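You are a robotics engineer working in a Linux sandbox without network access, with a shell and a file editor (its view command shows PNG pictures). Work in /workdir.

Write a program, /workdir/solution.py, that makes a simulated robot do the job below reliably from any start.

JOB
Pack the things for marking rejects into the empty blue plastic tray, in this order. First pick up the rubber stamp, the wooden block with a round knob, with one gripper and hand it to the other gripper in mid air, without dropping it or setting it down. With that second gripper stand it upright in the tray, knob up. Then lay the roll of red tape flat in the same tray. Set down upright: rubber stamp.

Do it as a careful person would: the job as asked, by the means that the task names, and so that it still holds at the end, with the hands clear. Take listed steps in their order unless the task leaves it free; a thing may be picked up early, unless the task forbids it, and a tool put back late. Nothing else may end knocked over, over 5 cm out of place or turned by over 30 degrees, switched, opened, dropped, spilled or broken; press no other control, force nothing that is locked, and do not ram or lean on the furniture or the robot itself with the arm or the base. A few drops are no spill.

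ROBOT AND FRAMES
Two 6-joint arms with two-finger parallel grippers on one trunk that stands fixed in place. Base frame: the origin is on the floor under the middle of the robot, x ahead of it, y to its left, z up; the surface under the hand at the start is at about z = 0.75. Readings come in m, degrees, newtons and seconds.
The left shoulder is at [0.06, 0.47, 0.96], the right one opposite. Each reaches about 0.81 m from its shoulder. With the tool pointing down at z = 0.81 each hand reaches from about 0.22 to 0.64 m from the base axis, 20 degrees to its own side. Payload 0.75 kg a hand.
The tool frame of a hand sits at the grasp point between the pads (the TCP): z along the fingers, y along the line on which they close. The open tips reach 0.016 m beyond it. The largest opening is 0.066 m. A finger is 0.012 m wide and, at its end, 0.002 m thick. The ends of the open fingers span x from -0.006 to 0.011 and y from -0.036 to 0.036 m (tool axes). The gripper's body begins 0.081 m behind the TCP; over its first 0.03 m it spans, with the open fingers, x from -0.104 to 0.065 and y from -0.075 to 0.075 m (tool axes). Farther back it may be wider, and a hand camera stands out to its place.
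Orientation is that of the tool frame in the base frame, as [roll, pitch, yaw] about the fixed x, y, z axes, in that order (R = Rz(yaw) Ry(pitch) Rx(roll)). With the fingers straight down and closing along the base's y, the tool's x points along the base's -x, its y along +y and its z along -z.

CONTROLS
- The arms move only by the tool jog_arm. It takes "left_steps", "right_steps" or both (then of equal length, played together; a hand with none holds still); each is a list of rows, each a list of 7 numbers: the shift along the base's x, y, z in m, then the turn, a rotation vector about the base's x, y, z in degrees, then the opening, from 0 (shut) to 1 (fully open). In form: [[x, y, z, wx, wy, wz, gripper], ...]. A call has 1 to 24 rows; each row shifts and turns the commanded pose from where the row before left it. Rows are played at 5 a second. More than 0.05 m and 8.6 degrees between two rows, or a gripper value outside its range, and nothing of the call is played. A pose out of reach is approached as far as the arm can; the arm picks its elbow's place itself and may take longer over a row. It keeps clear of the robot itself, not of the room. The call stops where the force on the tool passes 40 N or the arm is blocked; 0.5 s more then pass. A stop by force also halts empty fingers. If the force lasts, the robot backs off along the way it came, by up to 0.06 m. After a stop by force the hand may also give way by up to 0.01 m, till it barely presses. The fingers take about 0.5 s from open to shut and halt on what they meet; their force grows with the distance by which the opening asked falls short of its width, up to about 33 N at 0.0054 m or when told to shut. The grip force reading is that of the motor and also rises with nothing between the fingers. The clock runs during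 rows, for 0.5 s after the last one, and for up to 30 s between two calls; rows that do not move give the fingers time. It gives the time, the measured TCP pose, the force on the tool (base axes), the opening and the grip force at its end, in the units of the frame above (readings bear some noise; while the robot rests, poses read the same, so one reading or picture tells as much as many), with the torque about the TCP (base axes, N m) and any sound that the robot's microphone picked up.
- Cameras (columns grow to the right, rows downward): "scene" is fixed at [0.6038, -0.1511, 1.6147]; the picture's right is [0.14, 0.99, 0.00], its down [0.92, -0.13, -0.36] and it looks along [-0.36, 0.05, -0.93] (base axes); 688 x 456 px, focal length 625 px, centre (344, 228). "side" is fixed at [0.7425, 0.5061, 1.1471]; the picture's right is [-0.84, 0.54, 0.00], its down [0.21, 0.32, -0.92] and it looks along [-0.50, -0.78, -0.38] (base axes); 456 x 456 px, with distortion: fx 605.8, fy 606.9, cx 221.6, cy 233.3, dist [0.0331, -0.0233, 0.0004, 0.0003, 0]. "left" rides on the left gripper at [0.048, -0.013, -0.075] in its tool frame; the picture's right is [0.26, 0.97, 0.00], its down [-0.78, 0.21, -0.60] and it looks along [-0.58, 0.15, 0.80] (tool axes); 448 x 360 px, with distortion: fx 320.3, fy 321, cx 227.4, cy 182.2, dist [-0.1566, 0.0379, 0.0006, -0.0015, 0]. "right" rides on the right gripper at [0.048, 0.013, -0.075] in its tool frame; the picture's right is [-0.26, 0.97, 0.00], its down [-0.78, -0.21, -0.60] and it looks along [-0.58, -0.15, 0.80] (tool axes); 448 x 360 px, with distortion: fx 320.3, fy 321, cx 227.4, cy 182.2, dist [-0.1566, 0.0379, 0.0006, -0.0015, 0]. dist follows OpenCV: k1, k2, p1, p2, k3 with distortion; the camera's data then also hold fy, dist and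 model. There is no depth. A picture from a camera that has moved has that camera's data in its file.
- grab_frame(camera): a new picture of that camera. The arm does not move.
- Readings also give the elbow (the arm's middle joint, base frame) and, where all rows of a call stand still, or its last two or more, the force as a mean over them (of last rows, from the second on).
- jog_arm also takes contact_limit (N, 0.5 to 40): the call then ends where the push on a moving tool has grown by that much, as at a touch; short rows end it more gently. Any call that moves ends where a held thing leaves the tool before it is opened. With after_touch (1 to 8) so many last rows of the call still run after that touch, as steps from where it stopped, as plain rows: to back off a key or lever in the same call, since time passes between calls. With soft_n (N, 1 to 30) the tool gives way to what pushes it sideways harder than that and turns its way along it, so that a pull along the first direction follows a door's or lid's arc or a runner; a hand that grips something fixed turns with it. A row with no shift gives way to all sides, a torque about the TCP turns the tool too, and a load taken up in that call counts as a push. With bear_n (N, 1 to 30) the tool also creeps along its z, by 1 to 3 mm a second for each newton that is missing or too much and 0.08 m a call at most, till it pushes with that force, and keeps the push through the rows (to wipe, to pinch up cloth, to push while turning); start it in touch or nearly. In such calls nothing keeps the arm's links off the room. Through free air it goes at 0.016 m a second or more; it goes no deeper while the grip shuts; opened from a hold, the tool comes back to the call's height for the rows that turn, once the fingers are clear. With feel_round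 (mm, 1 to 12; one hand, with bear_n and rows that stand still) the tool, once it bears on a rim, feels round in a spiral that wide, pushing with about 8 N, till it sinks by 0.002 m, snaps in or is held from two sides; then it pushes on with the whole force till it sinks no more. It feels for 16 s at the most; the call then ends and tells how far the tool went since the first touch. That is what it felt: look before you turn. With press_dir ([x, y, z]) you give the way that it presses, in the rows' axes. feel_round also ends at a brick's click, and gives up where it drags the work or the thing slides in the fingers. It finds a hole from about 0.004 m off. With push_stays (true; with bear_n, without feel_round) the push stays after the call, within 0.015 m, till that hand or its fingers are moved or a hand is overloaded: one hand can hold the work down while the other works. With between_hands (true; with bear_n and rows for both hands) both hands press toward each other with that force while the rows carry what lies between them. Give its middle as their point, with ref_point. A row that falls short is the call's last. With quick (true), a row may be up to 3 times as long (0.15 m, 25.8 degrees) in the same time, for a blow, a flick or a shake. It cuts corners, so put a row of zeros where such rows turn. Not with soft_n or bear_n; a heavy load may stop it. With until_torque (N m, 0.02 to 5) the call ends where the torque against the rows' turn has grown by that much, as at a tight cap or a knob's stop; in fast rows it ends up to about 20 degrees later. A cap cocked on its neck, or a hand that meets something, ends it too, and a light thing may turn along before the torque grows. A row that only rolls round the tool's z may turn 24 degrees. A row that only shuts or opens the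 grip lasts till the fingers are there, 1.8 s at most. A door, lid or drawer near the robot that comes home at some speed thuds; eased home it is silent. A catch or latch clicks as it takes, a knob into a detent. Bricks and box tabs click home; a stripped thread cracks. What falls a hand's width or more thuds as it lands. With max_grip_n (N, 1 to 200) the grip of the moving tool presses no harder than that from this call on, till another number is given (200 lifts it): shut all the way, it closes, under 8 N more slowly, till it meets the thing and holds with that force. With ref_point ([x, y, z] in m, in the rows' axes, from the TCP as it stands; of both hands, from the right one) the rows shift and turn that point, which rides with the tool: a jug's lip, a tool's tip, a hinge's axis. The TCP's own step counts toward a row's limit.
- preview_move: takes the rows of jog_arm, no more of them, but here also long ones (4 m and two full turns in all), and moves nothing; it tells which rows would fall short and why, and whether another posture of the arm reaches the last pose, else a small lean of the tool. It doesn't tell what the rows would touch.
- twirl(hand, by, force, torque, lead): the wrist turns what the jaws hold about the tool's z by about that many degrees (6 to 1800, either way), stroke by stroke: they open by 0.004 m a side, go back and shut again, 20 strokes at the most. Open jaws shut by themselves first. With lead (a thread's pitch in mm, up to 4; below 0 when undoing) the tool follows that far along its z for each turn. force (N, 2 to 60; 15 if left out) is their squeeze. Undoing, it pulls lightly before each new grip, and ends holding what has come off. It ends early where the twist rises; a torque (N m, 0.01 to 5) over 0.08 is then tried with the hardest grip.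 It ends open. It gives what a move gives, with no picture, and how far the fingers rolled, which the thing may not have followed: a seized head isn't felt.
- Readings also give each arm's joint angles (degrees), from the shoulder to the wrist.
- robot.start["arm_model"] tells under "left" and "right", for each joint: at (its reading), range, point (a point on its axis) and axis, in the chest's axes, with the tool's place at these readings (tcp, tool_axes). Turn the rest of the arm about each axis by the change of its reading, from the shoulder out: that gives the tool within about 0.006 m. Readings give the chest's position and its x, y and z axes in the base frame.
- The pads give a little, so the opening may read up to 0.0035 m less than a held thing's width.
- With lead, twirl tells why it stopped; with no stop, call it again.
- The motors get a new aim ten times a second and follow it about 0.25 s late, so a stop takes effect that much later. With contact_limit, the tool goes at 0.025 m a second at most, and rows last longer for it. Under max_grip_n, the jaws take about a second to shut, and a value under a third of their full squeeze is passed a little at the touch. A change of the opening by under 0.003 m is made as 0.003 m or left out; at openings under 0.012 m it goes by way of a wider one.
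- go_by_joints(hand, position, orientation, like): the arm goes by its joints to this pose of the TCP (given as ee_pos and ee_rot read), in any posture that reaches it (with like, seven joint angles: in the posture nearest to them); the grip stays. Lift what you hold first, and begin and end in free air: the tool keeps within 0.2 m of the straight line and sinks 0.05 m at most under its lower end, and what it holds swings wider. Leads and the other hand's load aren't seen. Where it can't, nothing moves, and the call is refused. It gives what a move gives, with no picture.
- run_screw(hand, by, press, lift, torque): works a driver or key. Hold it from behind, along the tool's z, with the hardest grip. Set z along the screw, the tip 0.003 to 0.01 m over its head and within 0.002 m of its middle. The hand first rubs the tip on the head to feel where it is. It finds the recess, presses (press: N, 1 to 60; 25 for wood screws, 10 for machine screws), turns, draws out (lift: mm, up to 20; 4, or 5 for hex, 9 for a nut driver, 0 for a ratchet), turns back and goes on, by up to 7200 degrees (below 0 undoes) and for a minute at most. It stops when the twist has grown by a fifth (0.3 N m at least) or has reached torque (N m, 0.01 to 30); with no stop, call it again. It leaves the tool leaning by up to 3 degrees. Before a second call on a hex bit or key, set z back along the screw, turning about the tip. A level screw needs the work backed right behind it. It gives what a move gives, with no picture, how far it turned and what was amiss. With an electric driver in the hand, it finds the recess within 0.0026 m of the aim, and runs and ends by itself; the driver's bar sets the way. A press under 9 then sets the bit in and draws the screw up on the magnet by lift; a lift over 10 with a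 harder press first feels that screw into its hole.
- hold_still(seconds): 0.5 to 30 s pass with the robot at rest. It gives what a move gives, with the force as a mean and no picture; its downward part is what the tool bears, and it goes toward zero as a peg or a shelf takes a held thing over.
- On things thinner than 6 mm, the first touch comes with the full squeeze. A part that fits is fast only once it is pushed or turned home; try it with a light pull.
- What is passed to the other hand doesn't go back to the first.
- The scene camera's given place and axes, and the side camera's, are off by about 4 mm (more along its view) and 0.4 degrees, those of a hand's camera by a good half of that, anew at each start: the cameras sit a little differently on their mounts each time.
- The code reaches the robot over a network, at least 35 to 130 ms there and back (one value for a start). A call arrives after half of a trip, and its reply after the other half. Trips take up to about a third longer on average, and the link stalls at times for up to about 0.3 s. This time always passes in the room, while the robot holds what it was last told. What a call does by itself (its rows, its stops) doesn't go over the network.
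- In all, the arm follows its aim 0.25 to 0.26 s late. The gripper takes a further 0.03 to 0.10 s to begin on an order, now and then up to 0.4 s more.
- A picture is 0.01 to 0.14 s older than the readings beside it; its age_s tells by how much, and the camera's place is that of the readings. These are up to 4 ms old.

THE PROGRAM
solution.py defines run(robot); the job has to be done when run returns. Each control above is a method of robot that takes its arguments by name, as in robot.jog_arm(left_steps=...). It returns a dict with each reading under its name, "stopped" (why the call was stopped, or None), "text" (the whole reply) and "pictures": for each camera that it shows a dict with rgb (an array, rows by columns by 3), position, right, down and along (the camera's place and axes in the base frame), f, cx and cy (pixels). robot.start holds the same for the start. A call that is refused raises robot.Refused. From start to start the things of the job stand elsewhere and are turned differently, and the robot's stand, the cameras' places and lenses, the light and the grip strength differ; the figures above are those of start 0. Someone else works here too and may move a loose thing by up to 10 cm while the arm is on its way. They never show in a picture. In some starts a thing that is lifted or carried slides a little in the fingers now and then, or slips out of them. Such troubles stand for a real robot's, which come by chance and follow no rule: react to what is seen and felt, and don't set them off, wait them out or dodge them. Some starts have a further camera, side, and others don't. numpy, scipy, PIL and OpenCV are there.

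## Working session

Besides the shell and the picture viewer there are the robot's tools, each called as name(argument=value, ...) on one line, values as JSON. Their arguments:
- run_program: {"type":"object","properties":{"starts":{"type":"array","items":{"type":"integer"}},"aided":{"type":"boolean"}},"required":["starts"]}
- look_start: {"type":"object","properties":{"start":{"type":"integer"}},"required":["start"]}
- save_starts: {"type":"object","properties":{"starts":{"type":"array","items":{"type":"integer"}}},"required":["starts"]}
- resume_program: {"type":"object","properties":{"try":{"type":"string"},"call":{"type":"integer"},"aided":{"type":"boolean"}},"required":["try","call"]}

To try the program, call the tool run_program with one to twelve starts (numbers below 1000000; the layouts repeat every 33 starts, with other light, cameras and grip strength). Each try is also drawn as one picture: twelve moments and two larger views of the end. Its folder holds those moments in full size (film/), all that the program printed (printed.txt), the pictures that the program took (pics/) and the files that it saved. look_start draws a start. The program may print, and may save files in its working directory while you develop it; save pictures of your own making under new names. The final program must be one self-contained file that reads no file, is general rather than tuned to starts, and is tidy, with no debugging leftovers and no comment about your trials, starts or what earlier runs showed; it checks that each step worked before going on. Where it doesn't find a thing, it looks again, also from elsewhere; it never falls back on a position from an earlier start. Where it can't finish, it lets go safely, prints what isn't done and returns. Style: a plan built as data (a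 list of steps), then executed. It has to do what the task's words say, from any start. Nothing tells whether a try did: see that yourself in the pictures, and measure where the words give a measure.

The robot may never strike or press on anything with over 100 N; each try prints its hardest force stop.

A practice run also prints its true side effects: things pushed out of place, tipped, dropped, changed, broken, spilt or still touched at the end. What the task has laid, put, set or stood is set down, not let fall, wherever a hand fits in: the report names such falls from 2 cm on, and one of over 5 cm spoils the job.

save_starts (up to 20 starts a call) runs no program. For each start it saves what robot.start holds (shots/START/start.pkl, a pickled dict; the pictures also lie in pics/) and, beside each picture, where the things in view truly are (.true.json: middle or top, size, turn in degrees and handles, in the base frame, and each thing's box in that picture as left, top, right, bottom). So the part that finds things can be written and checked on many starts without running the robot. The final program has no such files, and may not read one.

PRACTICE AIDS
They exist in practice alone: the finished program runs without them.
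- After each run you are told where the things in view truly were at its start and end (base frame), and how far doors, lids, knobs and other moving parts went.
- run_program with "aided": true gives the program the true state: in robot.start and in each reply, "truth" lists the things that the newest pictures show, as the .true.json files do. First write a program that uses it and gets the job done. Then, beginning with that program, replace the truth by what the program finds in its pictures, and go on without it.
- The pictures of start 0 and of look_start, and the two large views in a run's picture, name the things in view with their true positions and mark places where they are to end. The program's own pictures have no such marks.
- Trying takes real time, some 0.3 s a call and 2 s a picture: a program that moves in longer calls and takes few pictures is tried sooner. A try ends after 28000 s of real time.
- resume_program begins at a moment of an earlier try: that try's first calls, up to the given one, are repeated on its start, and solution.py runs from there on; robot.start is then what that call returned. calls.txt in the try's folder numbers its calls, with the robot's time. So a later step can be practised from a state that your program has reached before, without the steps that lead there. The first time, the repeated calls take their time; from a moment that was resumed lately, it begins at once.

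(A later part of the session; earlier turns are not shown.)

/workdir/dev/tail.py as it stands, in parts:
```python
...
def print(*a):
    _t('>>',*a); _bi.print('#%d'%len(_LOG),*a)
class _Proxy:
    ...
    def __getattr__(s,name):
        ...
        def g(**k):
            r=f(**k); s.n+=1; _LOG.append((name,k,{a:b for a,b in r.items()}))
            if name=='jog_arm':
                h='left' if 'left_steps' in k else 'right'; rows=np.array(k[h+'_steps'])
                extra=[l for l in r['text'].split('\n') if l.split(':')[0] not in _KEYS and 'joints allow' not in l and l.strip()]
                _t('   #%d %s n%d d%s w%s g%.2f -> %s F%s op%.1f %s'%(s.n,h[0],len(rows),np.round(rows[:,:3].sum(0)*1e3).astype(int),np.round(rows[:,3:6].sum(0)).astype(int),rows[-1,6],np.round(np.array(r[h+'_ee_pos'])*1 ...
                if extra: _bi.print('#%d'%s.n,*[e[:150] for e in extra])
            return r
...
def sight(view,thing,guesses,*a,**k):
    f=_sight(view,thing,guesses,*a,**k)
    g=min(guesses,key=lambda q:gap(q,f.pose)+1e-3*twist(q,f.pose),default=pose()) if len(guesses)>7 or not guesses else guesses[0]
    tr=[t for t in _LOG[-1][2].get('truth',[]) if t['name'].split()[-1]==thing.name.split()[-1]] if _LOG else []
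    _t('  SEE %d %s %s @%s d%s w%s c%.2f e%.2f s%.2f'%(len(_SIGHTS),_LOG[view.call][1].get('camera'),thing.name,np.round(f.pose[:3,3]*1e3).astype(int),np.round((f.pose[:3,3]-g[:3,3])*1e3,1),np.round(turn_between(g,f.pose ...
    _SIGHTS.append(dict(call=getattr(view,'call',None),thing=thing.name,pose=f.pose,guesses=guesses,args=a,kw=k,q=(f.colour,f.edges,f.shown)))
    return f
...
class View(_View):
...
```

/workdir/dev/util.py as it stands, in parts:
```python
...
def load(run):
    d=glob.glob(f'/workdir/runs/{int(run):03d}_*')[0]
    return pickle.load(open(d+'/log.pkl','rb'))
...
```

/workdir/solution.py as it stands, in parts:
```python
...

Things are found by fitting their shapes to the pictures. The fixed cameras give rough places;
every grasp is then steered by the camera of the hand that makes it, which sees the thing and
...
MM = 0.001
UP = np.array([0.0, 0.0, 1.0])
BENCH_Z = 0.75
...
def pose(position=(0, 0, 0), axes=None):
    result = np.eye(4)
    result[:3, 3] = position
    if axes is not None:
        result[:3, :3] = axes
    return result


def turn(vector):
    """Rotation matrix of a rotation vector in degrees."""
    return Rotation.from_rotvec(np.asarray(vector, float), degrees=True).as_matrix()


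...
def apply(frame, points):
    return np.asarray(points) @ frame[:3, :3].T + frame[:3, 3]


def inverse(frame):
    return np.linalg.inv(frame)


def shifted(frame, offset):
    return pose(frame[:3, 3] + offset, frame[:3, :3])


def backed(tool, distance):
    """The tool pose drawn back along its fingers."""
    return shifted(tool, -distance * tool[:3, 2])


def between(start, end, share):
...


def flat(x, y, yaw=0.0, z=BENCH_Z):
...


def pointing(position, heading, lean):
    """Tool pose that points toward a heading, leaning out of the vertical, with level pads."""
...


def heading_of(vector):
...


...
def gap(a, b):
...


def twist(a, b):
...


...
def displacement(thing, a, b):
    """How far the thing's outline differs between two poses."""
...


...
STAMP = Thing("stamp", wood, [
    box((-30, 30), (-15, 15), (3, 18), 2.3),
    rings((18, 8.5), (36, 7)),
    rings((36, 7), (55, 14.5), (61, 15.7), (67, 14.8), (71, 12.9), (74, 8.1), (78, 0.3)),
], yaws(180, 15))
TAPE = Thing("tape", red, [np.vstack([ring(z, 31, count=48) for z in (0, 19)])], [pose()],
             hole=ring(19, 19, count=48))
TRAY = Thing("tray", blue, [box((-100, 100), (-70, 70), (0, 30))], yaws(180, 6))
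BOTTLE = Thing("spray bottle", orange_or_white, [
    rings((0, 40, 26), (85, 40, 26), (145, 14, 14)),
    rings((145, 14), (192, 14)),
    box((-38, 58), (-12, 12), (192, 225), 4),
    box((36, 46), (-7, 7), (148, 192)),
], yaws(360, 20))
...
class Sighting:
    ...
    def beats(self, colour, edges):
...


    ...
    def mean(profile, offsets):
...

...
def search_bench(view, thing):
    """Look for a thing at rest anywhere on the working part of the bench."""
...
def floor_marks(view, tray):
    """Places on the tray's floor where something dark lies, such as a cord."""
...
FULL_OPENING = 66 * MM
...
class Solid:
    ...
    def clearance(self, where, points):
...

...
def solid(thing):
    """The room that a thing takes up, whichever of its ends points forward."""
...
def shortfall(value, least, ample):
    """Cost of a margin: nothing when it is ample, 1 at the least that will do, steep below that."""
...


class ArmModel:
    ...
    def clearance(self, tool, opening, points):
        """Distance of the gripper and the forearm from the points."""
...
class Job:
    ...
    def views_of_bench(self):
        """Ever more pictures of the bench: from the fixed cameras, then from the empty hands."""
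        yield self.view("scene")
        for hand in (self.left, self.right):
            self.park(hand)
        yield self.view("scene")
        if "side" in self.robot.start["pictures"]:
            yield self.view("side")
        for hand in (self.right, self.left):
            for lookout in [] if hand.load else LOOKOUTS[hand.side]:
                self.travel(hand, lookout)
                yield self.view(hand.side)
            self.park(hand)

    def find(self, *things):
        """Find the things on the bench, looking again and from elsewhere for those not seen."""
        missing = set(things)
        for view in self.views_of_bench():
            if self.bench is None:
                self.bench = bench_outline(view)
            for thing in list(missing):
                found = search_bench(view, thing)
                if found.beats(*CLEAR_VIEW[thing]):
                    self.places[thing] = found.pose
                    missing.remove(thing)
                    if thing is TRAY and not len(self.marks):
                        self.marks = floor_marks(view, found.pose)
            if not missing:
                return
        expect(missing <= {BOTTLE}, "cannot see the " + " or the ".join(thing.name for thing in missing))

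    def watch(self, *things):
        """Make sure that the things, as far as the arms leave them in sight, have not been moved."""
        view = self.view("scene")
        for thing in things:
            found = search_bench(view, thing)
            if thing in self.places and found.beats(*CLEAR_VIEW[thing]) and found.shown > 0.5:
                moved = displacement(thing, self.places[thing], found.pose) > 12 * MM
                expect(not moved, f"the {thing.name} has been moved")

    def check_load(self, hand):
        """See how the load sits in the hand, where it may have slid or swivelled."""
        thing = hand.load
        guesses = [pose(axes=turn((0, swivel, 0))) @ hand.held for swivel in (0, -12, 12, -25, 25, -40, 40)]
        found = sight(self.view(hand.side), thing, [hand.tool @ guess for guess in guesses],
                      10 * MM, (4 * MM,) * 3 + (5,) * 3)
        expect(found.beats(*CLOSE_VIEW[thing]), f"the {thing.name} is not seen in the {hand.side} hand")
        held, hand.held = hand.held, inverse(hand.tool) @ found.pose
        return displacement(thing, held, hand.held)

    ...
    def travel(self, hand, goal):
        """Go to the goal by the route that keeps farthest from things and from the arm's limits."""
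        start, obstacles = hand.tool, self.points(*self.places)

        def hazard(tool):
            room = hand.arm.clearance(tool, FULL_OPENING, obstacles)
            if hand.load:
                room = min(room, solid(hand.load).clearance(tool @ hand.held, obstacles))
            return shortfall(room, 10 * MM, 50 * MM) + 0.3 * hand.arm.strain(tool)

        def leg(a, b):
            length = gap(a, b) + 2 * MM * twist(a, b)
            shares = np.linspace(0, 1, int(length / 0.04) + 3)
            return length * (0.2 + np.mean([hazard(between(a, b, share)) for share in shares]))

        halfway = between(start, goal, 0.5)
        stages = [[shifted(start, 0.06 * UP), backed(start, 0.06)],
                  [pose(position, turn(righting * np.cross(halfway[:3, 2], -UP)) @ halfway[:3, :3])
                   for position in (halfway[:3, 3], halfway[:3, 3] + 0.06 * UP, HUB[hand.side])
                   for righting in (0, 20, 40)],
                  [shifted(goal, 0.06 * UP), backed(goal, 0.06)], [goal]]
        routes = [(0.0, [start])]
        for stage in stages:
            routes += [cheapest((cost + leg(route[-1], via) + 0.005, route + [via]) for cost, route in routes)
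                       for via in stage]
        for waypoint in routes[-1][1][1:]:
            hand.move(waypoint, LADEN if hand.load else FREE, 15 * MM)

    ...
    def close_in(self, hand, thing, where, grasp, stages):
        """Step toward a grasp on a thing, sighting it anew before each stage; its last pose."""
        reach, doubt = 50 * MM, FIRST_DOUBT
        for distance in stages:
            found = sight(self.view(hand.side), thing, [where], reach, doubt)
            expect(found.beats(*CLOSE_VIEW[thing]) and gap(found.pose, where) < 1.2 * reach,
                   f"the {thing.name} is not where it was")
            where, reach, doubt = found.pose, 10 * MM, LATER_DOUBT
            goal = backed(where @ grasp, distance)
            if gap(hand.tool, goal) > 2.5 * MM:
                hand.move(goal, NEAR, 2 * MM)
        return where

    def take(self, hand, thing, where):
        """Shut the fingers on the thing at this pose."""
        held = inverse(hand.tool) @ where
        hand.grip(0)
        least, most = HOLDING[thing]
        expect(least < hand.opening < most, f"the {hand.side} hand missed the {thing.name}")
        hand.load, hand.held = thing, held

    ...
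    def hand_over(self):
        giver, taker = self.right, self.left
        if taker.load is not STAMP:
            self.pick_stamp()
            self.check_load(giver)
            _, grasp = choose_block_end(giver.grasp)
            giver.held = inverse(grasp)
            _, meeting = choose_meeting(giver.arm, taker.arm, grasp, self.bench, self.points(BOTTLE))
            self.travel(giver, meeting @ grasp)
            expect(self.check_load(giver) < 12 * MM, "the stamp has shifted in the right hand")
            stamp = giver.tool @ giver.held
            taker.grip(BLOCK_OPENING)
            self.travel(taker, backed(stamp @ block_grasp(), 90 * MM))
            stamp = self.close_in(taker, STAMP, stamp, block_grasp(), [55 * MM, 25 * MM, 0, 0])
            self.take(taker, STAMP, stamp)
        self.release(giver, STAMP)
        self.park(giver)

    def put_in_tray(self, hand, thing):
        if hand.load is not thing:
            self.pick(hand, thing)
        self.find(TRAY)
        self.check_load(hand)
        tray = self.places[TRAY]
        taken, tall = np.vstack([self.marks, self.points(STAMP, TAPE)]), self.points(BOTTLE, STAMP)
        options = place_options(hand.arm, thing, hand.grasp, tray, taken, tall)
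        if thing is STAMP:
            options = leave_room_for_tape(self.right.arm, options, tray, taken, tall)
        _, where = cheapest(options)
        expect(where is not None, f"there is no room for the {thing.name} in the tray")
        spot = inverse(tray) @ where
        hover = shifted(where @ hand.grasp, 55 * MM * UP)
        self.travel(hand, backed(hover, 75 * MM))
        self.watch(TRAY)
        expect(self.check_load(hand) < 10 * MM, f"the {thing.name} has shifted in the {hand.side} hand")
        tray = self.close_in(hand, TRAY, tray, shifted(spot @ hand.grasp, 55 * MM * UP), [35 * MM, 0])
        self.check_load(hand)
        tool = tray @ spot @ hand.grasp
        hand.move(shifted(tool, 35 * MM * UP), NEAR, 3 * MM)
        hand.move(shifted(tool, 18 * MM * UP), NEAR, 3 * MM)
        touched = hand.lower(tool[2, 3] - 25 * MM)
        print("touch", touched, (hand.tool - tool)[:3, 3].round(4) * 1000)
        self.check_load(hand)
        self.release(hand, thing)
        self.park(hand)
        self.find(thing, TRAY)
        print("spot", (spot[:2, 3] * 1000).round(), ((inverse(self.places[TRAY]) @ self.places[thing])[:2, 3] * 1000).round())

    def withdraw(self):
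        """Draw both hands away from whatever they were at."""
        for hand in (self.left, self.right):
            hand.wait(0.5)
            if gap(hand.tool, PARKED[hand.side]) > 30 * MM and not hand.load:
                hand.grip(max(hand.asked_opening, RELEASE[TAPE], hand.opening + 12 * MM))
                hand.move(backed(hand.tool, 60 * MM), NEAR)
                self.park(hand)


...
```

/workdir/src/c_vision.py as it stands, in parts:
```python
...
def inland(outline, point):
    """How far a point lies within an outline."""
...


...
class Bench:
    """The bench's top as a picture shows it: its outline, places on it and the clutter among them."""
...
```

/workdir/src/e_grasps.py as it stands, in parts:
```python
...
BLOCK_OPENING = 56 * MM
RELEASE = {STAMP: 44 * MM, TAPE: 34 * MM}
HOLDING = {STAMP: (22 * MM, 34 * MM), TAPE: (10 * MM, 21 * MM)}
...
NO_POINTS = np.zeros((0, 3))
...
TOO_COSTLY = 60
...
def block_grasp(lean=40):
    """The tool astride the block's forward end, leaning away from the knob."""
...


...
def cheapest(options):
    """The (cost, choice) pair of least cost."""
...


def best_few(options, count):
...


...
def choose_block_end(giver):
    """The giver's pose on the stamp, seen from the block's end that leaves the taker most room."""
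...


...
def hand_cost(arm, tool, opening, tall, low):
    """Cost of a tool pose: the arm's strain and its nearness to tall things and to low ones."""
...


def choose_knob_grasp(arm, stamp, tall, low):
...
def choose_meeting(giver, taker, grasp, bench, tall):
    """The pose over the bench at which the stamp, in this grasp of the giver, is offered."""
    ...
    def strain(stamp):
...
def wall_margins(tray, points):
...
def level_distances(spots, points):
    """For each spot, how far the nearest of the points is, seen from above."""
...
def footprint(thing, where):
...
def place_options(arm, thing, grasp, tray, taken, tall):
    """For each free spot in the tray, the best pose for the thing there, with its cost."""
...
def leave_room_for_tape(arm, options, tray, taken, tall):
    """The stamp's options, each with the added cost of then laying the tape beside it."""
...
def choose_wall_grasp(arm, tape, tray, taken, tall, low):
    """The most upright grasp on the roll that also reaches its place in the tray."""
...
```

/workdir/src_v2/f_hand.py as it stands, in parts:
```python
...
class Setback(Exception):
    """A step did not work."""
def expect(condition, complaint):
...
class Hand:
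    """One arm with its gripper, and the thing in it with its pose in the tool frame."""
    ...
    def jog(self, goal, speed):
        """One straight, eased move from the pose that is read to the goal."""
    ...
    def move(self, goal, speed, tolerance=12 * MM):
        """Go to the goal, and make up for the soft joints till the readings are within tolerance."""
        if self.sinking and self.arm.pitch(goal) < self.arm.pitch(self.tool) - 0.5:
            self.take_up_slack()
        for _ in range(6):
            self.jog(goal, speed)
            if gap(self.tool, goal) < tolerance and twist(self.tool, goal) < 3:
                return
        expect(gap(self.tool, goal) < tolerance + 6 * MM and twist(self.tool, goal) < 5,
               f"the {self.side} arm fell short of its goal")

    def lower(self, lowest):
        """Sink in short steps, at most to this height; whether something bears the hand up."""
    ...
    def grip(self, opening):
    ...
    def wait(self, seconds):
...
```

```bash
cd /workdir; cat >> src/e_grasps.py <<'E'
def choose_free_spot(arm, thing, grasp, bench, taken, tall):
    """A pose for the thing on a bare part of the bench."""
    spots = [spot for spot, room in zip(bench.spots, level_distances(bench.spots, taken))
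             if min(room, inland(bench.outline, spot)) > 45 * MM]
    ways = [flat(*spot[:2], heading_of(spot - arm.shoulder) - heading_of(grasp[:3, 1]) + 90 + swing)
            for spot in spots[::3] for swing in (-30, 0, 30)]
    return cheapest((hand_cost(arm, where @ grasp, RELEASE[thing], tall, taken), where)
                    for _, where in best_few(((arm.strain(where @ grasp), where) for where in ways), 60))


E
python - <<'E'
p='/workdir/src/f_hand.py'; s=open(p).read()
old=s[s.index("        for _ in range(6):\n            self.jog(goal, speed)"):s.index("        expect(gap(self.tool, goal) < tolerance + 6")]
s=s.replace(old,'''        misses = []
        for _ in range(6):
            self.jog(goal, speed)
            misses.append(gap(self.tool, goal))
            if misses[-1] < tolerance and twist(self.tool, goal) < 3:
                return
            if len(misses) > 2 and misses[-3] - misses[-1] < 1 * MM:
                break
''')
open(p,'w').write(s)
E
cat > src/g_job.py <<'E'
# ---------------------------------------------------------------- the job

PARKED = {"left": pointing((0.30, 0.27, 1.05), -40, 15), "right": pointing((0.28, -0.33, 1.07), 30, 10)}
HUB = {"left": np.array([0.36, 0.10, 1.0]), "right": np.array([0.33, -0.17, 1.0])}
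LOOKOUTS = {"left": [pointing((0.36, 0.08, 1.02), heading, 5) for heading in (-10, -55)],
            "right": [pointing((0.35, -0.20, 1.03), heading, 5) for heading in (45, 0, -35)]}
FREE, LADEN, NEAR = 0.13, 0.09, 0.05
FIRST_DOUBT = (20 * MM,) * 3 + (4,) * 3
LATER_DOUBT = (4 * MM,) * 3 + (1.5,) * 3
CLEAR_VIEW = {STAMP: (0.6, 0.5), TAPE: (0.6, 0.45), TRAY: (0.55, 0.45), BOTTLE: (0.3, 0.35)}
CLOSE_VIEW = {STAMP: (0.3, 0.35), TAPE: (0.5, 0.35)}
HOVER = 75 * MM


class Job:
    """What is known of the bench and of the work done, and the actions that the plan is made of."""

    def __init__(self, robot):
        self.robot = robot
        readings = dict(robot.start)
        self.left, self.right = (Hand(robot, side, readings) for side in ("left", "right"))
        self.places = {}
        self.bench = None
        self.marks = NO_POINTS
        self.handed_over = False
        self.packed = set()
        self.inspected = False

    # ---- looking

    def view(self, camera):
        return View(self.robot.grab_frame(camera=camera)["pictures"][camera])

    def points(self, *things):
        return np.vstack([NO_POINTS] + [apply(self.places[thing], solid(thing).points)
                                        for thing in things if thing in self.places])

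    def views_of_bench(self):
        """Ever more pictures of the bench: from the fixed cameras, then from the empty hands."""
        yield self.view("scene")
        self.park(self.left, self.right)
        yield self.view("scene")
        if "side" in self.robot.start["pictures"]:
            yield self.view("side")
        for hand in (self.right, self.left):
            for lookout in [] if hand.load else LOOKOUTS[hand.side]:
                self.travel(hand, lookout)
                yield self.view(hand.side)
            self.park(hand)

    def find(self, *things):
        """Find the things on the bench, looking again and from elsewhere for those not seen."""
        missing = list(things)
        for view in self.views_of_bench():
            for thing in list(missing):
                found = search_bench(view, thing)
                if found.beats(*CLEAR_VIEW[thing]):
                    self.places[thing] = found.pose
                    missing.remove(thing)
            if not missing:
                return
        for thing in missing:
            expect(thing is BOTTLE, f"the {thing.name} is nowhere to be seen")

    def watch(self, thing):
        """Make sure that a thing, as far as the arms leave it in sight, has not been moved."""
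        found = search_bench(self.view("scene"), thing)
        if found.beats(*CLEAR_VIEW[thing]) and found.shown > 0.5:
            expect(displacement(thing, self.places[thing], found.pose) < 12 * MM,
                   f"the {thing.name} has been moved")

    def check_load(self, hand):
        """See how the load sits in the hand; how far it has slid or swivelled."""
        thing = hand.load
        guesses = [pose(axes=turn((0, swivel, 0))) @ hand.held for swivel in (0, -12, 12, -25, 25, -40, 40)]
        found = sight(self.view(hand.side), thing, [hand.tool @ guess for guess in guesses],
                      10 * MM, (4 * MM,) * 3 + (5,) * 3)
        expect(found.beats(*CLOSE_VIEW[thing]), f"the {thing.name} is not seen in the {hand.side} hand")
        held, hand.held = hand.held, inverse(hand.tool) @ found.pose
        return displacement(thing, held, hand.held)

    def measure_drift(self, hand):
        """How far the scene camera sees the load from where the arm's readings put it."""
        hover = hand.tool
        for lean in (0, 15, 30, 45):
            shown = shifted(hover @ pose(axes=turn((0, -lean, 0))), lean * 0.4 * MM * UP)
            if lean:
                expect(hand.arm.clearance(shown, RELEASE[hand.load], self.points(BOTTLE, STAMP)) > 15 * MM,
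                       "there is no room to show the load to the scene camera")
                hand.move(shown, LADEN)
            read = hand.tool @ hand.held
            found = sight(self.view("scene"), hand.load, [read], 40 * MM, (0.03, 0.03, 0.003, 2, 2, 2), True)
            if found.beats(0.55, 0.5) and found.shown > 0.4:
                return apply(found.pose, hand.load.middle) - apply(read, hand.load.middle)
        raise Setback(f"the scene camera does not see the {hand.load.name} in the {hand.side} hand")

    # ---- moving

    def travel(self, hand, goal):
        """Go to the goal by the route that keeps farthest from things and from the arm's limits."""
        start, obstacles = hand.tool, self.points(*self.places)

        def hazard(tool):
            room = hand.arm.clearance(tool, FULL_OPENING, obstacles)
            if hand.load:
                room = min(room, solid(hand.load).clearance(tool @ hand.held, obstacles))
            return shortfall(room, 10 * MM, 50 * MM) + 0.3 * hand.arm.strain(tool)

        def leg(a, b):
            length = gap(a, b) + 2 * MM * twist(a, b)
            shares = np.linspace(0, 1, int(length / 0.04) + 3)
            return length * (0.2 + np.mean([hazard(between(a, b, share)) for share in shares]))

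        halfway = between(start, goal, 0.5)
        stages = [[shifted(start, 0.06 * UP), backed(start, 0.06)],
                  [pose(position, turn(righting * np.cross(halfway[:3, 2], -UP)) @ halfway[:3, :3])
                   for position in (halfway[:3, 3], halfway[:3, 3] + 0.06 * UP, HUB[hand.side])
                   for righting in (0, 20, 40)],
                  [shifted(goal, 0.06 * UP), backed(goal, 0.06)], [goal]]
        routes = [(0.0, [start])]
        for stage in stages:
            routes += [cheapest((cost + leg(route[-1], via) + 0.005, route + [via]) for cost, route in routes)
                       for via in stage]
        for waypoint in routes[-1][1][1:]:
            hand.move(waypoint, LADEN if hand.load else FREE, 15 * MM)

    def park(self, *hands):
        for hand in hands:
            if gap(hand.tool, PARKED[hand.side]) > 30 * MM:
                self.travel(hand, PARKED[hand.side])

    def close_in(self, hand, thing, where, grasp, stages):
        """Step toward a grasp on a thing, sighting it anew before each stage; its last pose."""
        reach, doubt = 50 * MM, FIRST_DOUBT
        for distance in stages:
            found = sight(self.view(hand.side), thing, [where], reach, doubt)
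            expect(found.beats(*CLOSE_VIEW[thing]) and gap(found.pose, where) < 1.2 * reach,
                   f"the {thing.name} is not where it was")
            where, reach, doubt = found.pose, 10 * MM, LATER_DOUBT
            goal = backed(where @ grasp, distance)
            if gap(hand.tool, goal) > 2.5 * MM:
                hand.move(goal, NEAR, 2.5 * MM)
        return where

    def take(self, hand, thing, where):
        """Shut the fingers on the thing at this pose."""
        held = inverse(hand.tool) @ where
        hand.grip(0)
        least, most = HOLDING[thing]
        expect(least < hand.opening < most, f"the {hand.side} hand missed the {thing.name}")
        hand.load, hand.held = thing, held

    def release(self, hand):
        """Open the fingers just clear of the load and draw the hand back along them."""
        hand.grip(RELEASE[hand.load])
        for distance in (15 * MM, 55 * MM):
            hand.move(backed(hand.tool, distance), NEAR, 4 * MM)

    def set_down(self, hand, where):
        """Lower the load to this pose, till what lies under it bears it, and let go."""
        thing, tool = hand.load, where @ hand.grasp
        for height in (40 * MM, 20 * MM):
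            hand.move(shifted(tool, height * UP), NEAR, 3 * MM)
        touched = hand.lower(tool[2, 3] - 30 * MM)
        print("touch", touched, (hand.tool - tool)[:3, 3].round(4) * 1000)
        expect(touched and hand.tool[2, 3] < tool[2, 3] + 15 * MM, f"the {thing.name} did not come down right")
        self.places[thing] = where
        self.release(hand)

    def withdraw(self):
        """Draw both hands away from whatever they were at."""
        for hand in (self.left, self.right):
            hand.wait(0.5)
        for hand in (self.left, self.right):
            if hand.load and hand.tool[2, 3] < BENCH_Z + HOVER:
                hand.move(shifted(hand.tool, HOVER * UP), NEAR)
            elif not hand.load and gap(hand.tool, PARKED[hand.side]) > 30 * MM:
                hand.grip(max(hand.asked_opening, hand.opening + 12 * MM))
                hand.move(backed(hand.tool, 60 * MM), NEAR)
                self.park(hand)

    # ---- the actions

    def survey(self):
        self.park(self.left, self.right)
        self.find(STAMP, TAPE, TRAY, BOTTLE)
        view = self.view("scene")
        self.marks = floor_marks(view, self.places[TRAY])
        self.bench = Bench(view, self.places)

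    def pick(self, hand, thing):
        self.packed.discard(thing)
        self.places.pop(thing, None)
        self.find(STAMP, TAPE, TRAY)
        where, low = self.places[thing], np.vstack([self.bench.clutter, self.points(TRAY)])
        if thing is STAMP:
            cost, grasp = choose_knob_grasp(hand.arm, where, self.points(BOTTLE), np.vstack([low, self.points(TAPE)]))
        else:
            cost, grasp = choose_wall_grasp(hand.arm, where, self.places[TRAY],
                                            np.vstack([self.marks, self.points(STAMP)]),
                                            self.points(BOTTLE, STAMP), low)
        print("cost", round(cost, 1))
        expect(cost < TOO_COSTLY, f"the {thing.name} is out of the {hand.side} hand's reach")
        hand.grip(FULL_OPENING)
        self.travel(hand, backed(where @ grasp, 90 * MM))
        self.watch(thing)
        where = self.close_in(hand, thing, where, grasp, [50 * MM])
        hand.grip(FULL_OPENING if thing is STAMP else RELEASE[TAPE])
        where = self.close_in(hand, thing, where, grasp, [25 * MM, 0, 0])
        self.take(hand, thing, where)
        del self.places[thing]
        hand.move(shifted(hand.tool, 65 * MM * UP), NEAR)
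        self.check_load(hand)

    def take_over(self):
        """Offer the stamp in mid air with the right hand and shut the left hand on its block."""
        giver, taker = self.right, self.left
        self.check_load(giver)
        _, grasp = choose_block_end(giver.grasp)
        giver.held = inverse(grasp)
        cost, meeting = choose_meeting(giver.arm, taker.arm, grasp, self.bench, self.points(BOTTLE))
        print("cost", round(cost, 1))
        self.travel(giver, meeting @ grasp)
        expect(self.check_load(giver) < 12 * MM, "the stamp has shifted in the right hand")
        stamp = giver.tool @ giver.held
        taker.grip(BLOCK_OPENING)
        self.travel(taker, backed(stamp @ block_grasp(), 90 * MM))
        stamp = self.close_in(taker, STAMP, stamp, block_grasp(), [55 * MM, 25 * MM, 0, 0])
        self.take(taker, STAMP, stamp)
        self.handed_over = True
        self.release(giver)
        self.park(giver)

    def pack(self, hand, thing):
        """Set the hand's load down in the tray."""
        self.find(TRAY, *self.packed)
        self.check_load(hand)
        tray = self.places[TRAY]
        taken, tall = np.vstack([self.marks, self.points(STAMP, TAPE)]), self.points(BOTTLE, STAMP)
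        options = place_options(hand.arm, thing, hand.grasp, tray, taken, tall)
        if TAPE not in self.packed | {thing}:
            options = leave_room_for_tape(self.right.arm, options, tray, taken, tall)
        cost, where = cheapest(options)
        print("cost", round(cost, 1))
        expect(cost < TOO_COSTLY, f"the {hand.side} hand reaches no free place in the tray")
        self.travel(hand, shifted(where @ hand.grasp, HOVER * UP))
        expect(self.check_load(hand) < 10 * MM, f"the {thing.name} has shifted in the {hand.side} hand")
        drift = self.measure_drift(hand) * (1, 1, 0)
        hand.move(shifted(where @ hand.grasp, HOVER * UP - drift), LADEN, 6 * MM)
        self.watch(TRAY)
        expect(self.check_load(hand) < 10 * MM, f"the {thing.name} has shifted in the {hand.side} hand")
        self.set_down(hand, shifted(where, -drift))
        self.park(hand)
        self.find(thing, TRAY)
        print("spot", ((inverse(tray) @ where)[:2, 3] * 1000).round(), "miss", ((self.places[thing] - where)[:2, 3] * 1000).round(), "drift", (drift * 1000).round())
        expect(self.in_tray(thing), f"the {thing.name} has not come to rest in the tray")
        self.packed.add(thing)

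    def in_tray(self, thing):
        """Whether the thing was last seen standing on its foot within the tray's walls."""
        where = self.places[thing]
        return where[2, 2] > 0.95 and wall_margins(self.places[TRAY], footprint(thing, where)).min() > -4 * MM

    def inspect(self):
        self.park(self.left, self.right)
        self.find(STAMP, TAPE, TRAY)
        self.packed = {thing for thing in self.packed if self.in_tray(thing)}
        expect(self.packed == {STAMP, TAPE}, "not everything is in the tray")
        self.inspected = True

    def let_go(self):
        """Put whatever is still held on a bare part of the bench, and clear the hands."""
        for hand in (self.left, self.right):
            if hand.load:
                taken = np.vstack([self.bench.clutter, self.points(*self.places)])
                _, where = choose_free_spot(hand.arm, hand.load, hand.grasp, self.bench, taken, self.points(BOTTLE))
                expect(where is not None, "there is no free place on the bench")
                self.travel(hand, shifted(where @ hand.grasp, HOVER * UP))
                self.set_down(hand, where)
            self.park(hand)


# ---------------------------------------------------------------- the plan

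@dataclass(eq=False)
class Step:
    """An action, and a test of whether what it is for holds at present."""
    title: str
    action: object
    arguments: tuple
    done: object
    setbacks: int = 0


def make_plan(job):
    left, right = job.left, job.right
    return [
        Step("find the things on the bench", job.survey, (), lambda: job.bench),
        Step("pick up the stamp with the right hand", job.pick, (right, STAMP),
             lambda: right.load is STAMP or job.handed_over),
        Step("hand the stamp to the left hand", job.take_over, (), lambda: job.handed_over),
        Step("have the stamp in the left hand", job.pick, (left, STAMP),
             lambda: left.load is STAMP or STAMP in job.packed),
        Step("stand the stamp in the tray", job.pack, (left, STAMP), lambda: STAMP in job.packed),
        Step("pick up the tape", job.pick, (right, TAPE), lambda: right.load is TAPE or TAPE in job.packed),
        Step("lay the tape in the tray", job.pack, (right, TAPE), lambda: TAPE in job.packed),
        Step("check the tray with the hands clear", job.inspect, (), lambda: job.inspected),
    ]


def attempt(robot, action, *arguments):
    """Whether the action ran through."""
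    try:
        action(*arguments)
    except (Setback, robot.Refused) as setback:
        print(f"  setback: {setback}")
        return False
    return True


def run(robot):
    job = Job(robot)
    plan = make_plan(job)
    while left_to_do := [step for step in plan if not step.done()]:
        step = left_to_do[0]
        if step.setbacks == MOST_SETBACKS:
            attempt(robot, job.let_go)
            print("Not done: " + "; ".join(step.title for step in left_to_do))
            return
        print(step.title)
        if not attempt(robot, step.action, *step.arguments):
            step.setbacks += 1
            attempt(robot, job.withdraw)
    print("Done: the stamp stands in the tray and the tape lies beside it.")
E
sed -i 's/^HOVER = 75 \* MM/HOVER = 75 * MM\nMOST_SETBACKS = 5/' src/g_job.py
python - <<'E'
p='/workdir/dev/tail.py'; s=open(p).read()
s=s.replace("if l.split(':')[0] not in _KEYS and 'joints allow' not in l and l.strip()]","if l.split(':')[0].strip() not in _KEYS and 'mean force' not in l and 'joints allow' not in l and l.strip()]")
open(p,'w').write(s)
E
dev/build.sh tail.py; python -c "import ast;ast.parse(open('solution.py').read())"; python --version
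```

```text
Python 3.13.15
```

run_program(starts=[0,2,4,28], aided=true)

```text
start 0: the program ran to its end; ended at 101 s after 82 calls; force stops 0; side effects: none; picture: runs/007_start0/film.png
truly, at the start (base frame, m): rubber stamp middle [0.509, -0.181, 0.789], turned -101.0 degrees; finished goods tray middle [0.517, 0.007, 0.765], turned -135.0 degrees; insulating tape middle [0.381, -0.23, 0.759], turned -47.0 degrees; flux cleaner spray trigger middle [0.594, -0.226, 0.93], turned to -0.0 degrees (shut 0.0, open 20.0); ink pad middle [0.452, -0.325, 0.758], turned -135.0 degrees; flux cleaner spray middle [0.573, -0.247, 0.862], turned -135.0 degrees; scouring sponge middle [0.29, -0.191, 0.766]; lot card middle [0.375, -0.078, 0.75], turned -135.0 degrees; soldering station plug middle [0.424, 0.043, 0.668], turned -135.0 degrees; battery tester switch middle [0.602, 0.135, 0.789], turned to -24.0 degrees (shut -24.0, open 24.0)
truly, at the end (base frame, m): rubber stamp middle [0.366, -0.068, 0.789], turned -21.0 degrees; finished goods tray middle [0.517, 0.007, 0.765], turned -135.0 degrees; insulating tape middle [0.381, -0.23, 0.759], turned -47.0 degrees; scouring sponge middle [0.29, -0.191, 0.766]; ink pad middle [0.452, -0.325, 0.758], turned -135.0 degrees; flux cleaner spray trigger middle [0.594, -0.226, 0.93], turned to -0.0 degrees (shut 0.0, open 20.0); flux cleaner spray middle [0.573, -0.247, 0.862], turned -135.0 degrees; lot card middle [0.375, -0.078, 0.75], turned -135.0 degrees; battery tester switch middle [0.602, 0.135, 0.789], turned to -24.0 degrees (shut -24.0, open 24.0)
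truly, parts that move: flux cleaner spray trigger turns from 0 (shut) to 20 (open) degrees: -0 at the start, -0 to -0 on the way, -0 at the end; battery tester switch turns from -24 (shut) to 24 (open) degrees: -24 at the start, -24 to -24 on the way, -24 at the end; battery tester spring contact slides from 0 (shut) to 6 (open) mm: -0 at the start, -0 to -0 on the way, -0 at the end
s goal
#37 hand the stamp to the left hand
#38 cost 0.2
#39 right hand out of reach, approached as far as the arm can: row 2 (row 2: joint 6 at its end (1 is at the shoulder); short by 0.003 m and 4.0 degrees)
#40 right hand out of reach, approached as far as the arm can: row 2 (row 2: joint 6 at its end (1 is at the shoulder); short by 0.004 m and 4.0 degrees)
#41 right hand out of reach, approached as far as the arm can: row 2 (row 2: joint 6 at its end (1 is at the shoulder); short by 0.004 m and 4.0 degrees)
#41   setback: the right arm fell short of its goal
#43 hand the stamp to the left hand
#44 cost 0.2
#45 right hand out of reach, approached as far as the arm can: row 2 (row 2: joint 6 at its end (1 is at the shoulder); short by 0.004 m and 4.0 degrees)
#46 right hand out of reach, approached as far as the arm can: row 2 (row 2: joint 6 at its end (1 is at the shoulder); short by 0.004 m and 4.0 degrees)
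#47 right hand out of reach, approached as far as the arm can: row 2 (row 2: joint 6 at its end (1 is at the shoulder); short by 0.004 m and 4.0 degrees)
#47   setback: the right arm fell short of its goal
#49 hand the stamp to the left hand
#50 cost 0.2
#51 right hand out of reach, approached as far as the arm can: row 2 (row 2: joint 6 at its end (1 is at the shoulder); short by 0.004 m and 4.0 degrees)
#52 right hand out of reach, approached as far as the arm can: row 2 (row 2: joint 6 at its end (1 is at the shoulder); short by 0.004 m and 4.0 degrees)
#53 right hand out of reach, approached as far as the arm can: row 2 (row 2: joint 6 at its end (1 is at the shoulder); short by 0.004 m and 4.0 degrees)
#53   setback: the right arm fell short of its goal
#55 hand the stamp to the left hand
#56 cost 0.2
#57 right hand out of reach, approached as far as the arm can: row 2 (row 2: joint 6 at its end (1 is at the shoulder); short by 0.004 m and 4.0 degrees)
#58 right hand out of reach, approached as far as the arm can: row 1 (row 1: joint 6 at its end (1 is at the shoulder); short by 0.003 m and 2.0 degrees)
#59 right hand out of reach, approached as far as the arm can: row 2 (row 2: joint 6 at its end (1 is at the shoulder); short by 0.005 m and 4.0 degrees)
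#59   setback: the right arm fell short of its goal
#73 touch True [-1.1  0.   0.2]
#82 Not done: hand the stamp to the left hand; have the stamp in the left hand; stand the stamp in the tray; pick up the tape; lay the tape in the tray; check the tray with the hands clear
real 155 s cpu 15 s

start 2: the program ran to its end; ended at 179 s after 141 calls; force stops 0; side effects: none; picture: runs/007_start2/film.png
truly, at the start (base frame, m): rubber stamp middle [0.51, -0.22, 0.789], turned 52.0 degrees; finished goods tray middle [0.525, 0.032, 0.765], turned 40.0 degrees; insulating tape middle [0.424, -0.155, 0.759], turned -135.0 degrees; flux cleaner spray trigger middle [0.594, -0.226, 0.93], turned to -0.0 degrees (shut 0.0, open 20.0); scouring sponge middle [0.29, -0.191, 0.766]; flux cleaner spray middle [0.573, -0.247, 0.862], turned -135.0 degrees; lot card middle [0.375, -0.078, 0.75], turned -135.0 degrees; ink pad middle [0.452, -0.325, 0.758], turned -135.0 degrees; battery tester switch middle [0.602, 0.135, 0.789], turned to -24.0 degrees (shut -24.0, open 24.0); soldering station plug middle [0.424, 0.043, 0.668], turned -135.0 degrees; battery tester cord middle [0.668, 0.047, 0.758]; battery tester middle [0.675, 0.193, 0.773], turned -120.0 degrees; battery tester spring contact middle [0.695, 0.18, 0.79], slid to -0.0 (shut 0.0, open 0.006); battery tester plug middle [0.695, -0.115, 0.764], turned -135.0 degrees
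truly, at the end (base frame, m): rubber stamp middle [0.561, -0.006, 0.791], turned 122.0 degrees; finished goods tray middle [0.524, 0.031, 0.765], turned 40.0 degrees; insulating tape middle [0.48, 0.044, 0.762], turned -130.0 degrees; scouring sponge middle [0.29, -0.191, 0.766]; ink pad middle [0.452, -0.325, 0.758], turned -135.0 degrees; flux cleaner spray trigger middle [0.594, -0.226, 0.93], turned to -0.0 degrees (shut 0.0, open 20.0); flux cleaner spray middle [0.573, -0.247, 0.862], turned -135.0 degrees; lot card middle [0.375, -0.078, 0.75], turned -135.0 degrees; battery tester switch middle [0.602, 0.135, 0.789], turned to -24.0 degrees (shut -24.0, open 24.0)
truly, parts that move: flux cleaner spray trigger turns from 0 (shut) to 20 (open) degrees: -0 at the start, -0 to -0 on the way, -0 at the end; battery tester switch turns from -24 (shut) to 24 (open) degrees: -24 at the start, -24 to -24 on the way, -24 at the end; battery tester spring contact slides from 0 (shut) to 6 (open) mm: -0 at the start, -0 to -0 on the way, -0 at the end
#0 find the things on the bench
#9 pick up the stamp with the right hand
#10 cost 1.4
#26 hand the stamp to the left hand
#27 cost 0.0
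#44 stand the stamp in the tray
#46 cost 0.5
#67 touch True [ 1.6 -2.9  5.6]
#81 spot [-48.  -6.] miss [ 1. -4.] drift [-9. -6. -0.]
#81 pick up the tape
#82 cost 0.8
#99 lay the tape in the tray
#101 cost 0.7
#131 touch True [ 0.1  0.9 -2.5]
#140 spot [36. 18.] miss [-7. -3.] drift [ -9. -11.  -0.]
#140 check the tray with the hands clear
#141 Done: the stamp stands in the tray and the tape lies beside it.
real 292 s cpu 39 s

start 4: the program ran to its end; ended at 187 s after 149 calls; force stops 0; side effects: none; picture: runs/007_start4/film.png
truly, at the start (base frame, m): rubber stamp middle [0.509, -0.226, 0.789], turned -138.0 degrees; finished goods tray middle [0.517, -0.064, 0.765], turned -135.0 degrees; insulating tape middle [0.397, -0.238, 0.759], turned -120.0 degrees; scouring sponge middle [0.29, -0.262, 0.766]; ink pad middle [0.452, -0.396, 0.758], turned -135.0 degrees; flux cleaner spray trigger middle [0.594, -0.297, 0.93], turned to -0.0 degrees (shut 0.0, open 20.0); flux cleaner spray middle [0.573, -0.318, 0.862], turned -135.0 degrees; lot card middle [0.375, -0.148, 0.75], turned -135.0 degrees; battery tester switch middle [0.602, 0.064, 0.789], turned to -24.0 degrees (shut -24.0, open 24.0); soldering station plug middle [0.424, -0.028, 0.668], turned -135.0 degrees; battery tester cord middle [0.668, -0.024, 0.758]; battery tester middle [0.675, 0.122, 0.773], turned -120.0 degrees; battery tester spring contact middle [0.695, 0.109, 0.79], slid to -0.0 (shut 0.0, open 0.006)
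truly, at the end (base frame, m): rubber stamp middle [0.524, -0.028, 0.791], turned -32.0 degrees; finished goods tray middle [0.517, -0.064, 0.765], turned -135.0 degrees; insulating tape middle [0.545, -0.116, 0.762], turned -96.0 degrees; scouring sponge middle [0.29, -0.262, 0.766]; flux cleaner spray trigger middle [0.594, -0.297, 0.93], turned to -0.0 degrees (shut 0.0, open 20.0); ink pad middle [0.452, -0.396, 0.758], turned -135.0 degrees; flux cleaner spray middle [0.573, -0.318, 0.862], turned -135.0 degrees; lot card middle [0.375, -0.148, 0.75], turned -135.0 degrees
truly, parts that move: flux cleaner spray trigger turns from 0 (shut) to 20 (open) degrees: -0 at the start, -0 to -0 on the way, -0 at the end; battery tester switch turns from -24 (shut) to 24 (open) degrees: -24 at the start, -24 to -24 on the way, -24 at the end; battery tester spring contact slides from 0 (shut) to 6 (open) mm: -0 at the start, -0 to -0 on the way, -0 at the end
#0 find the things on the bench
#10 pick up the stamp with the right hand
#11 cost 0.4
#27 hand the stamp to the left hand
#28 cost 0.0
#52 stand the stamp in the tray
#54 cost 0.8
#78 touch True [-1.   0.5 -2.2]
#88 spot [ 24. -30.] miss [ 2. -2.] drift [-0.  2.  0.]
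#88 pick up the tape
#89 cost 0.3
#110 lay the tape in the tray
#112 cost 0.3
#135 touch True [ 0.8 -1.2  0.6]
#148 spot [-48.  18.] miss [ 8. -7.] drift [-7.  6. -0.]
#148 check the tray with the hands clear
#149 Done: the stamp stands in the tray and the tape lies beside it.
real 311 s cpu 43 s

start 28: the program ran to its end; ended at 183 s after 136 calls; force stops 0; side effects: none; picture: runs/007_start28/film.png
truly, at the start (base frame, m): rubber stamp middle [0.562, -0.103, 0.789], turned -16.0 degrees; finished goods tray middle [0.548, 0.088, 0.765], turned 51.0 degrees; insulating tape middle [0.447, -0.14, 0.759], turned -33.0 degrees; flux cleaner spray trigger middle [0.63, -0.19, 0.93], turned to -0.0 degrees (shut 0.0, open 20.0); flux cleaner spray middle [0.608, -0.212, 0.862], turned -135.0 degrees; ink pad middle [0.488, -0.29, 0.758], turned -135.0 degrees; scouring sponge middle [0.325, -0.156, 0.766]; lot card middle [0.41, -0.042, 0.75], turned -135.0 degrees; soldering station plug middle [0.459, 0.078, 0.668], turned -135.0 degrees; battery tester switch middle [0.638, 0.17, 0.789], turned to -24.0 degrees (shut -24.0, open 24.0)
truly, at the end (base frame, m): rubber stamp middle [0.6, 0.07, 0.791], turned 141.0 degrees; finished goods tray middle [0.548, 0.088, 0.765], turned 51.0 degrees; insulating tape middle [0.487, 0.093, 0.762], turned -28.0 degrees; scouring sponge middle [0.325, -0.156, 0.766]; ink pad middle [0.488, -0.29, 0.758], turned -135.0 degrees; flux cleaner spray trigger middle [0.63, -0.19, 0.93], turned to -0.0 degrees (shut 0.0, open 20.0); flux cleaner spray middle [0.608, -0.212, 0.862], turned -135.0 degrees; battery tester switch middle [0.638, 0.17, 0.789], turned to -24.0 degrees (shut -24.0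, open 24.0)
truly, parts that move: flux cleaner spray trigger turns from 0 (shut) to 20 (open) degrees: -0 at the start, -0 to -0 on the way, -0 at the end; battery tester switch turns from -24 (shut) to 24 (open) degrees: -24 at the start, -24 to -24 on the way, -24 at the end; battery tester spring contact slides from 0 (shut) to 6 (open) mm: -0 at the start, -0 to -0 on the way, -0 at the end
#0 find the things on the bench
#10 pick up the stamp with the right hand
#11 cost 0.0
#26 hand the stamp to the left hand
#27 cost 0.0
#51 stand the stamp in the tray
#53 cost 2.3
#75 touch True [ 0.9 -0.  -2.2]
#86 spot [-48. -18.] miss [ 5. -1.] drift [-9.  1.  0.]
#86 pick up the tape
#87 cost 2.6
#105 lay the tape in the tray
#107 cost 2.7
#124 touch True [-0.7 -1.9 -1.1]
#135 spot [48. 18.] miss [-13. -11.] drift [-5. -2. -0.]
#135 check the tray with the hands clear
#136 Done: the stamp stands in the tray and the tape lies beside it.
real 297 s cpu 42 s
```

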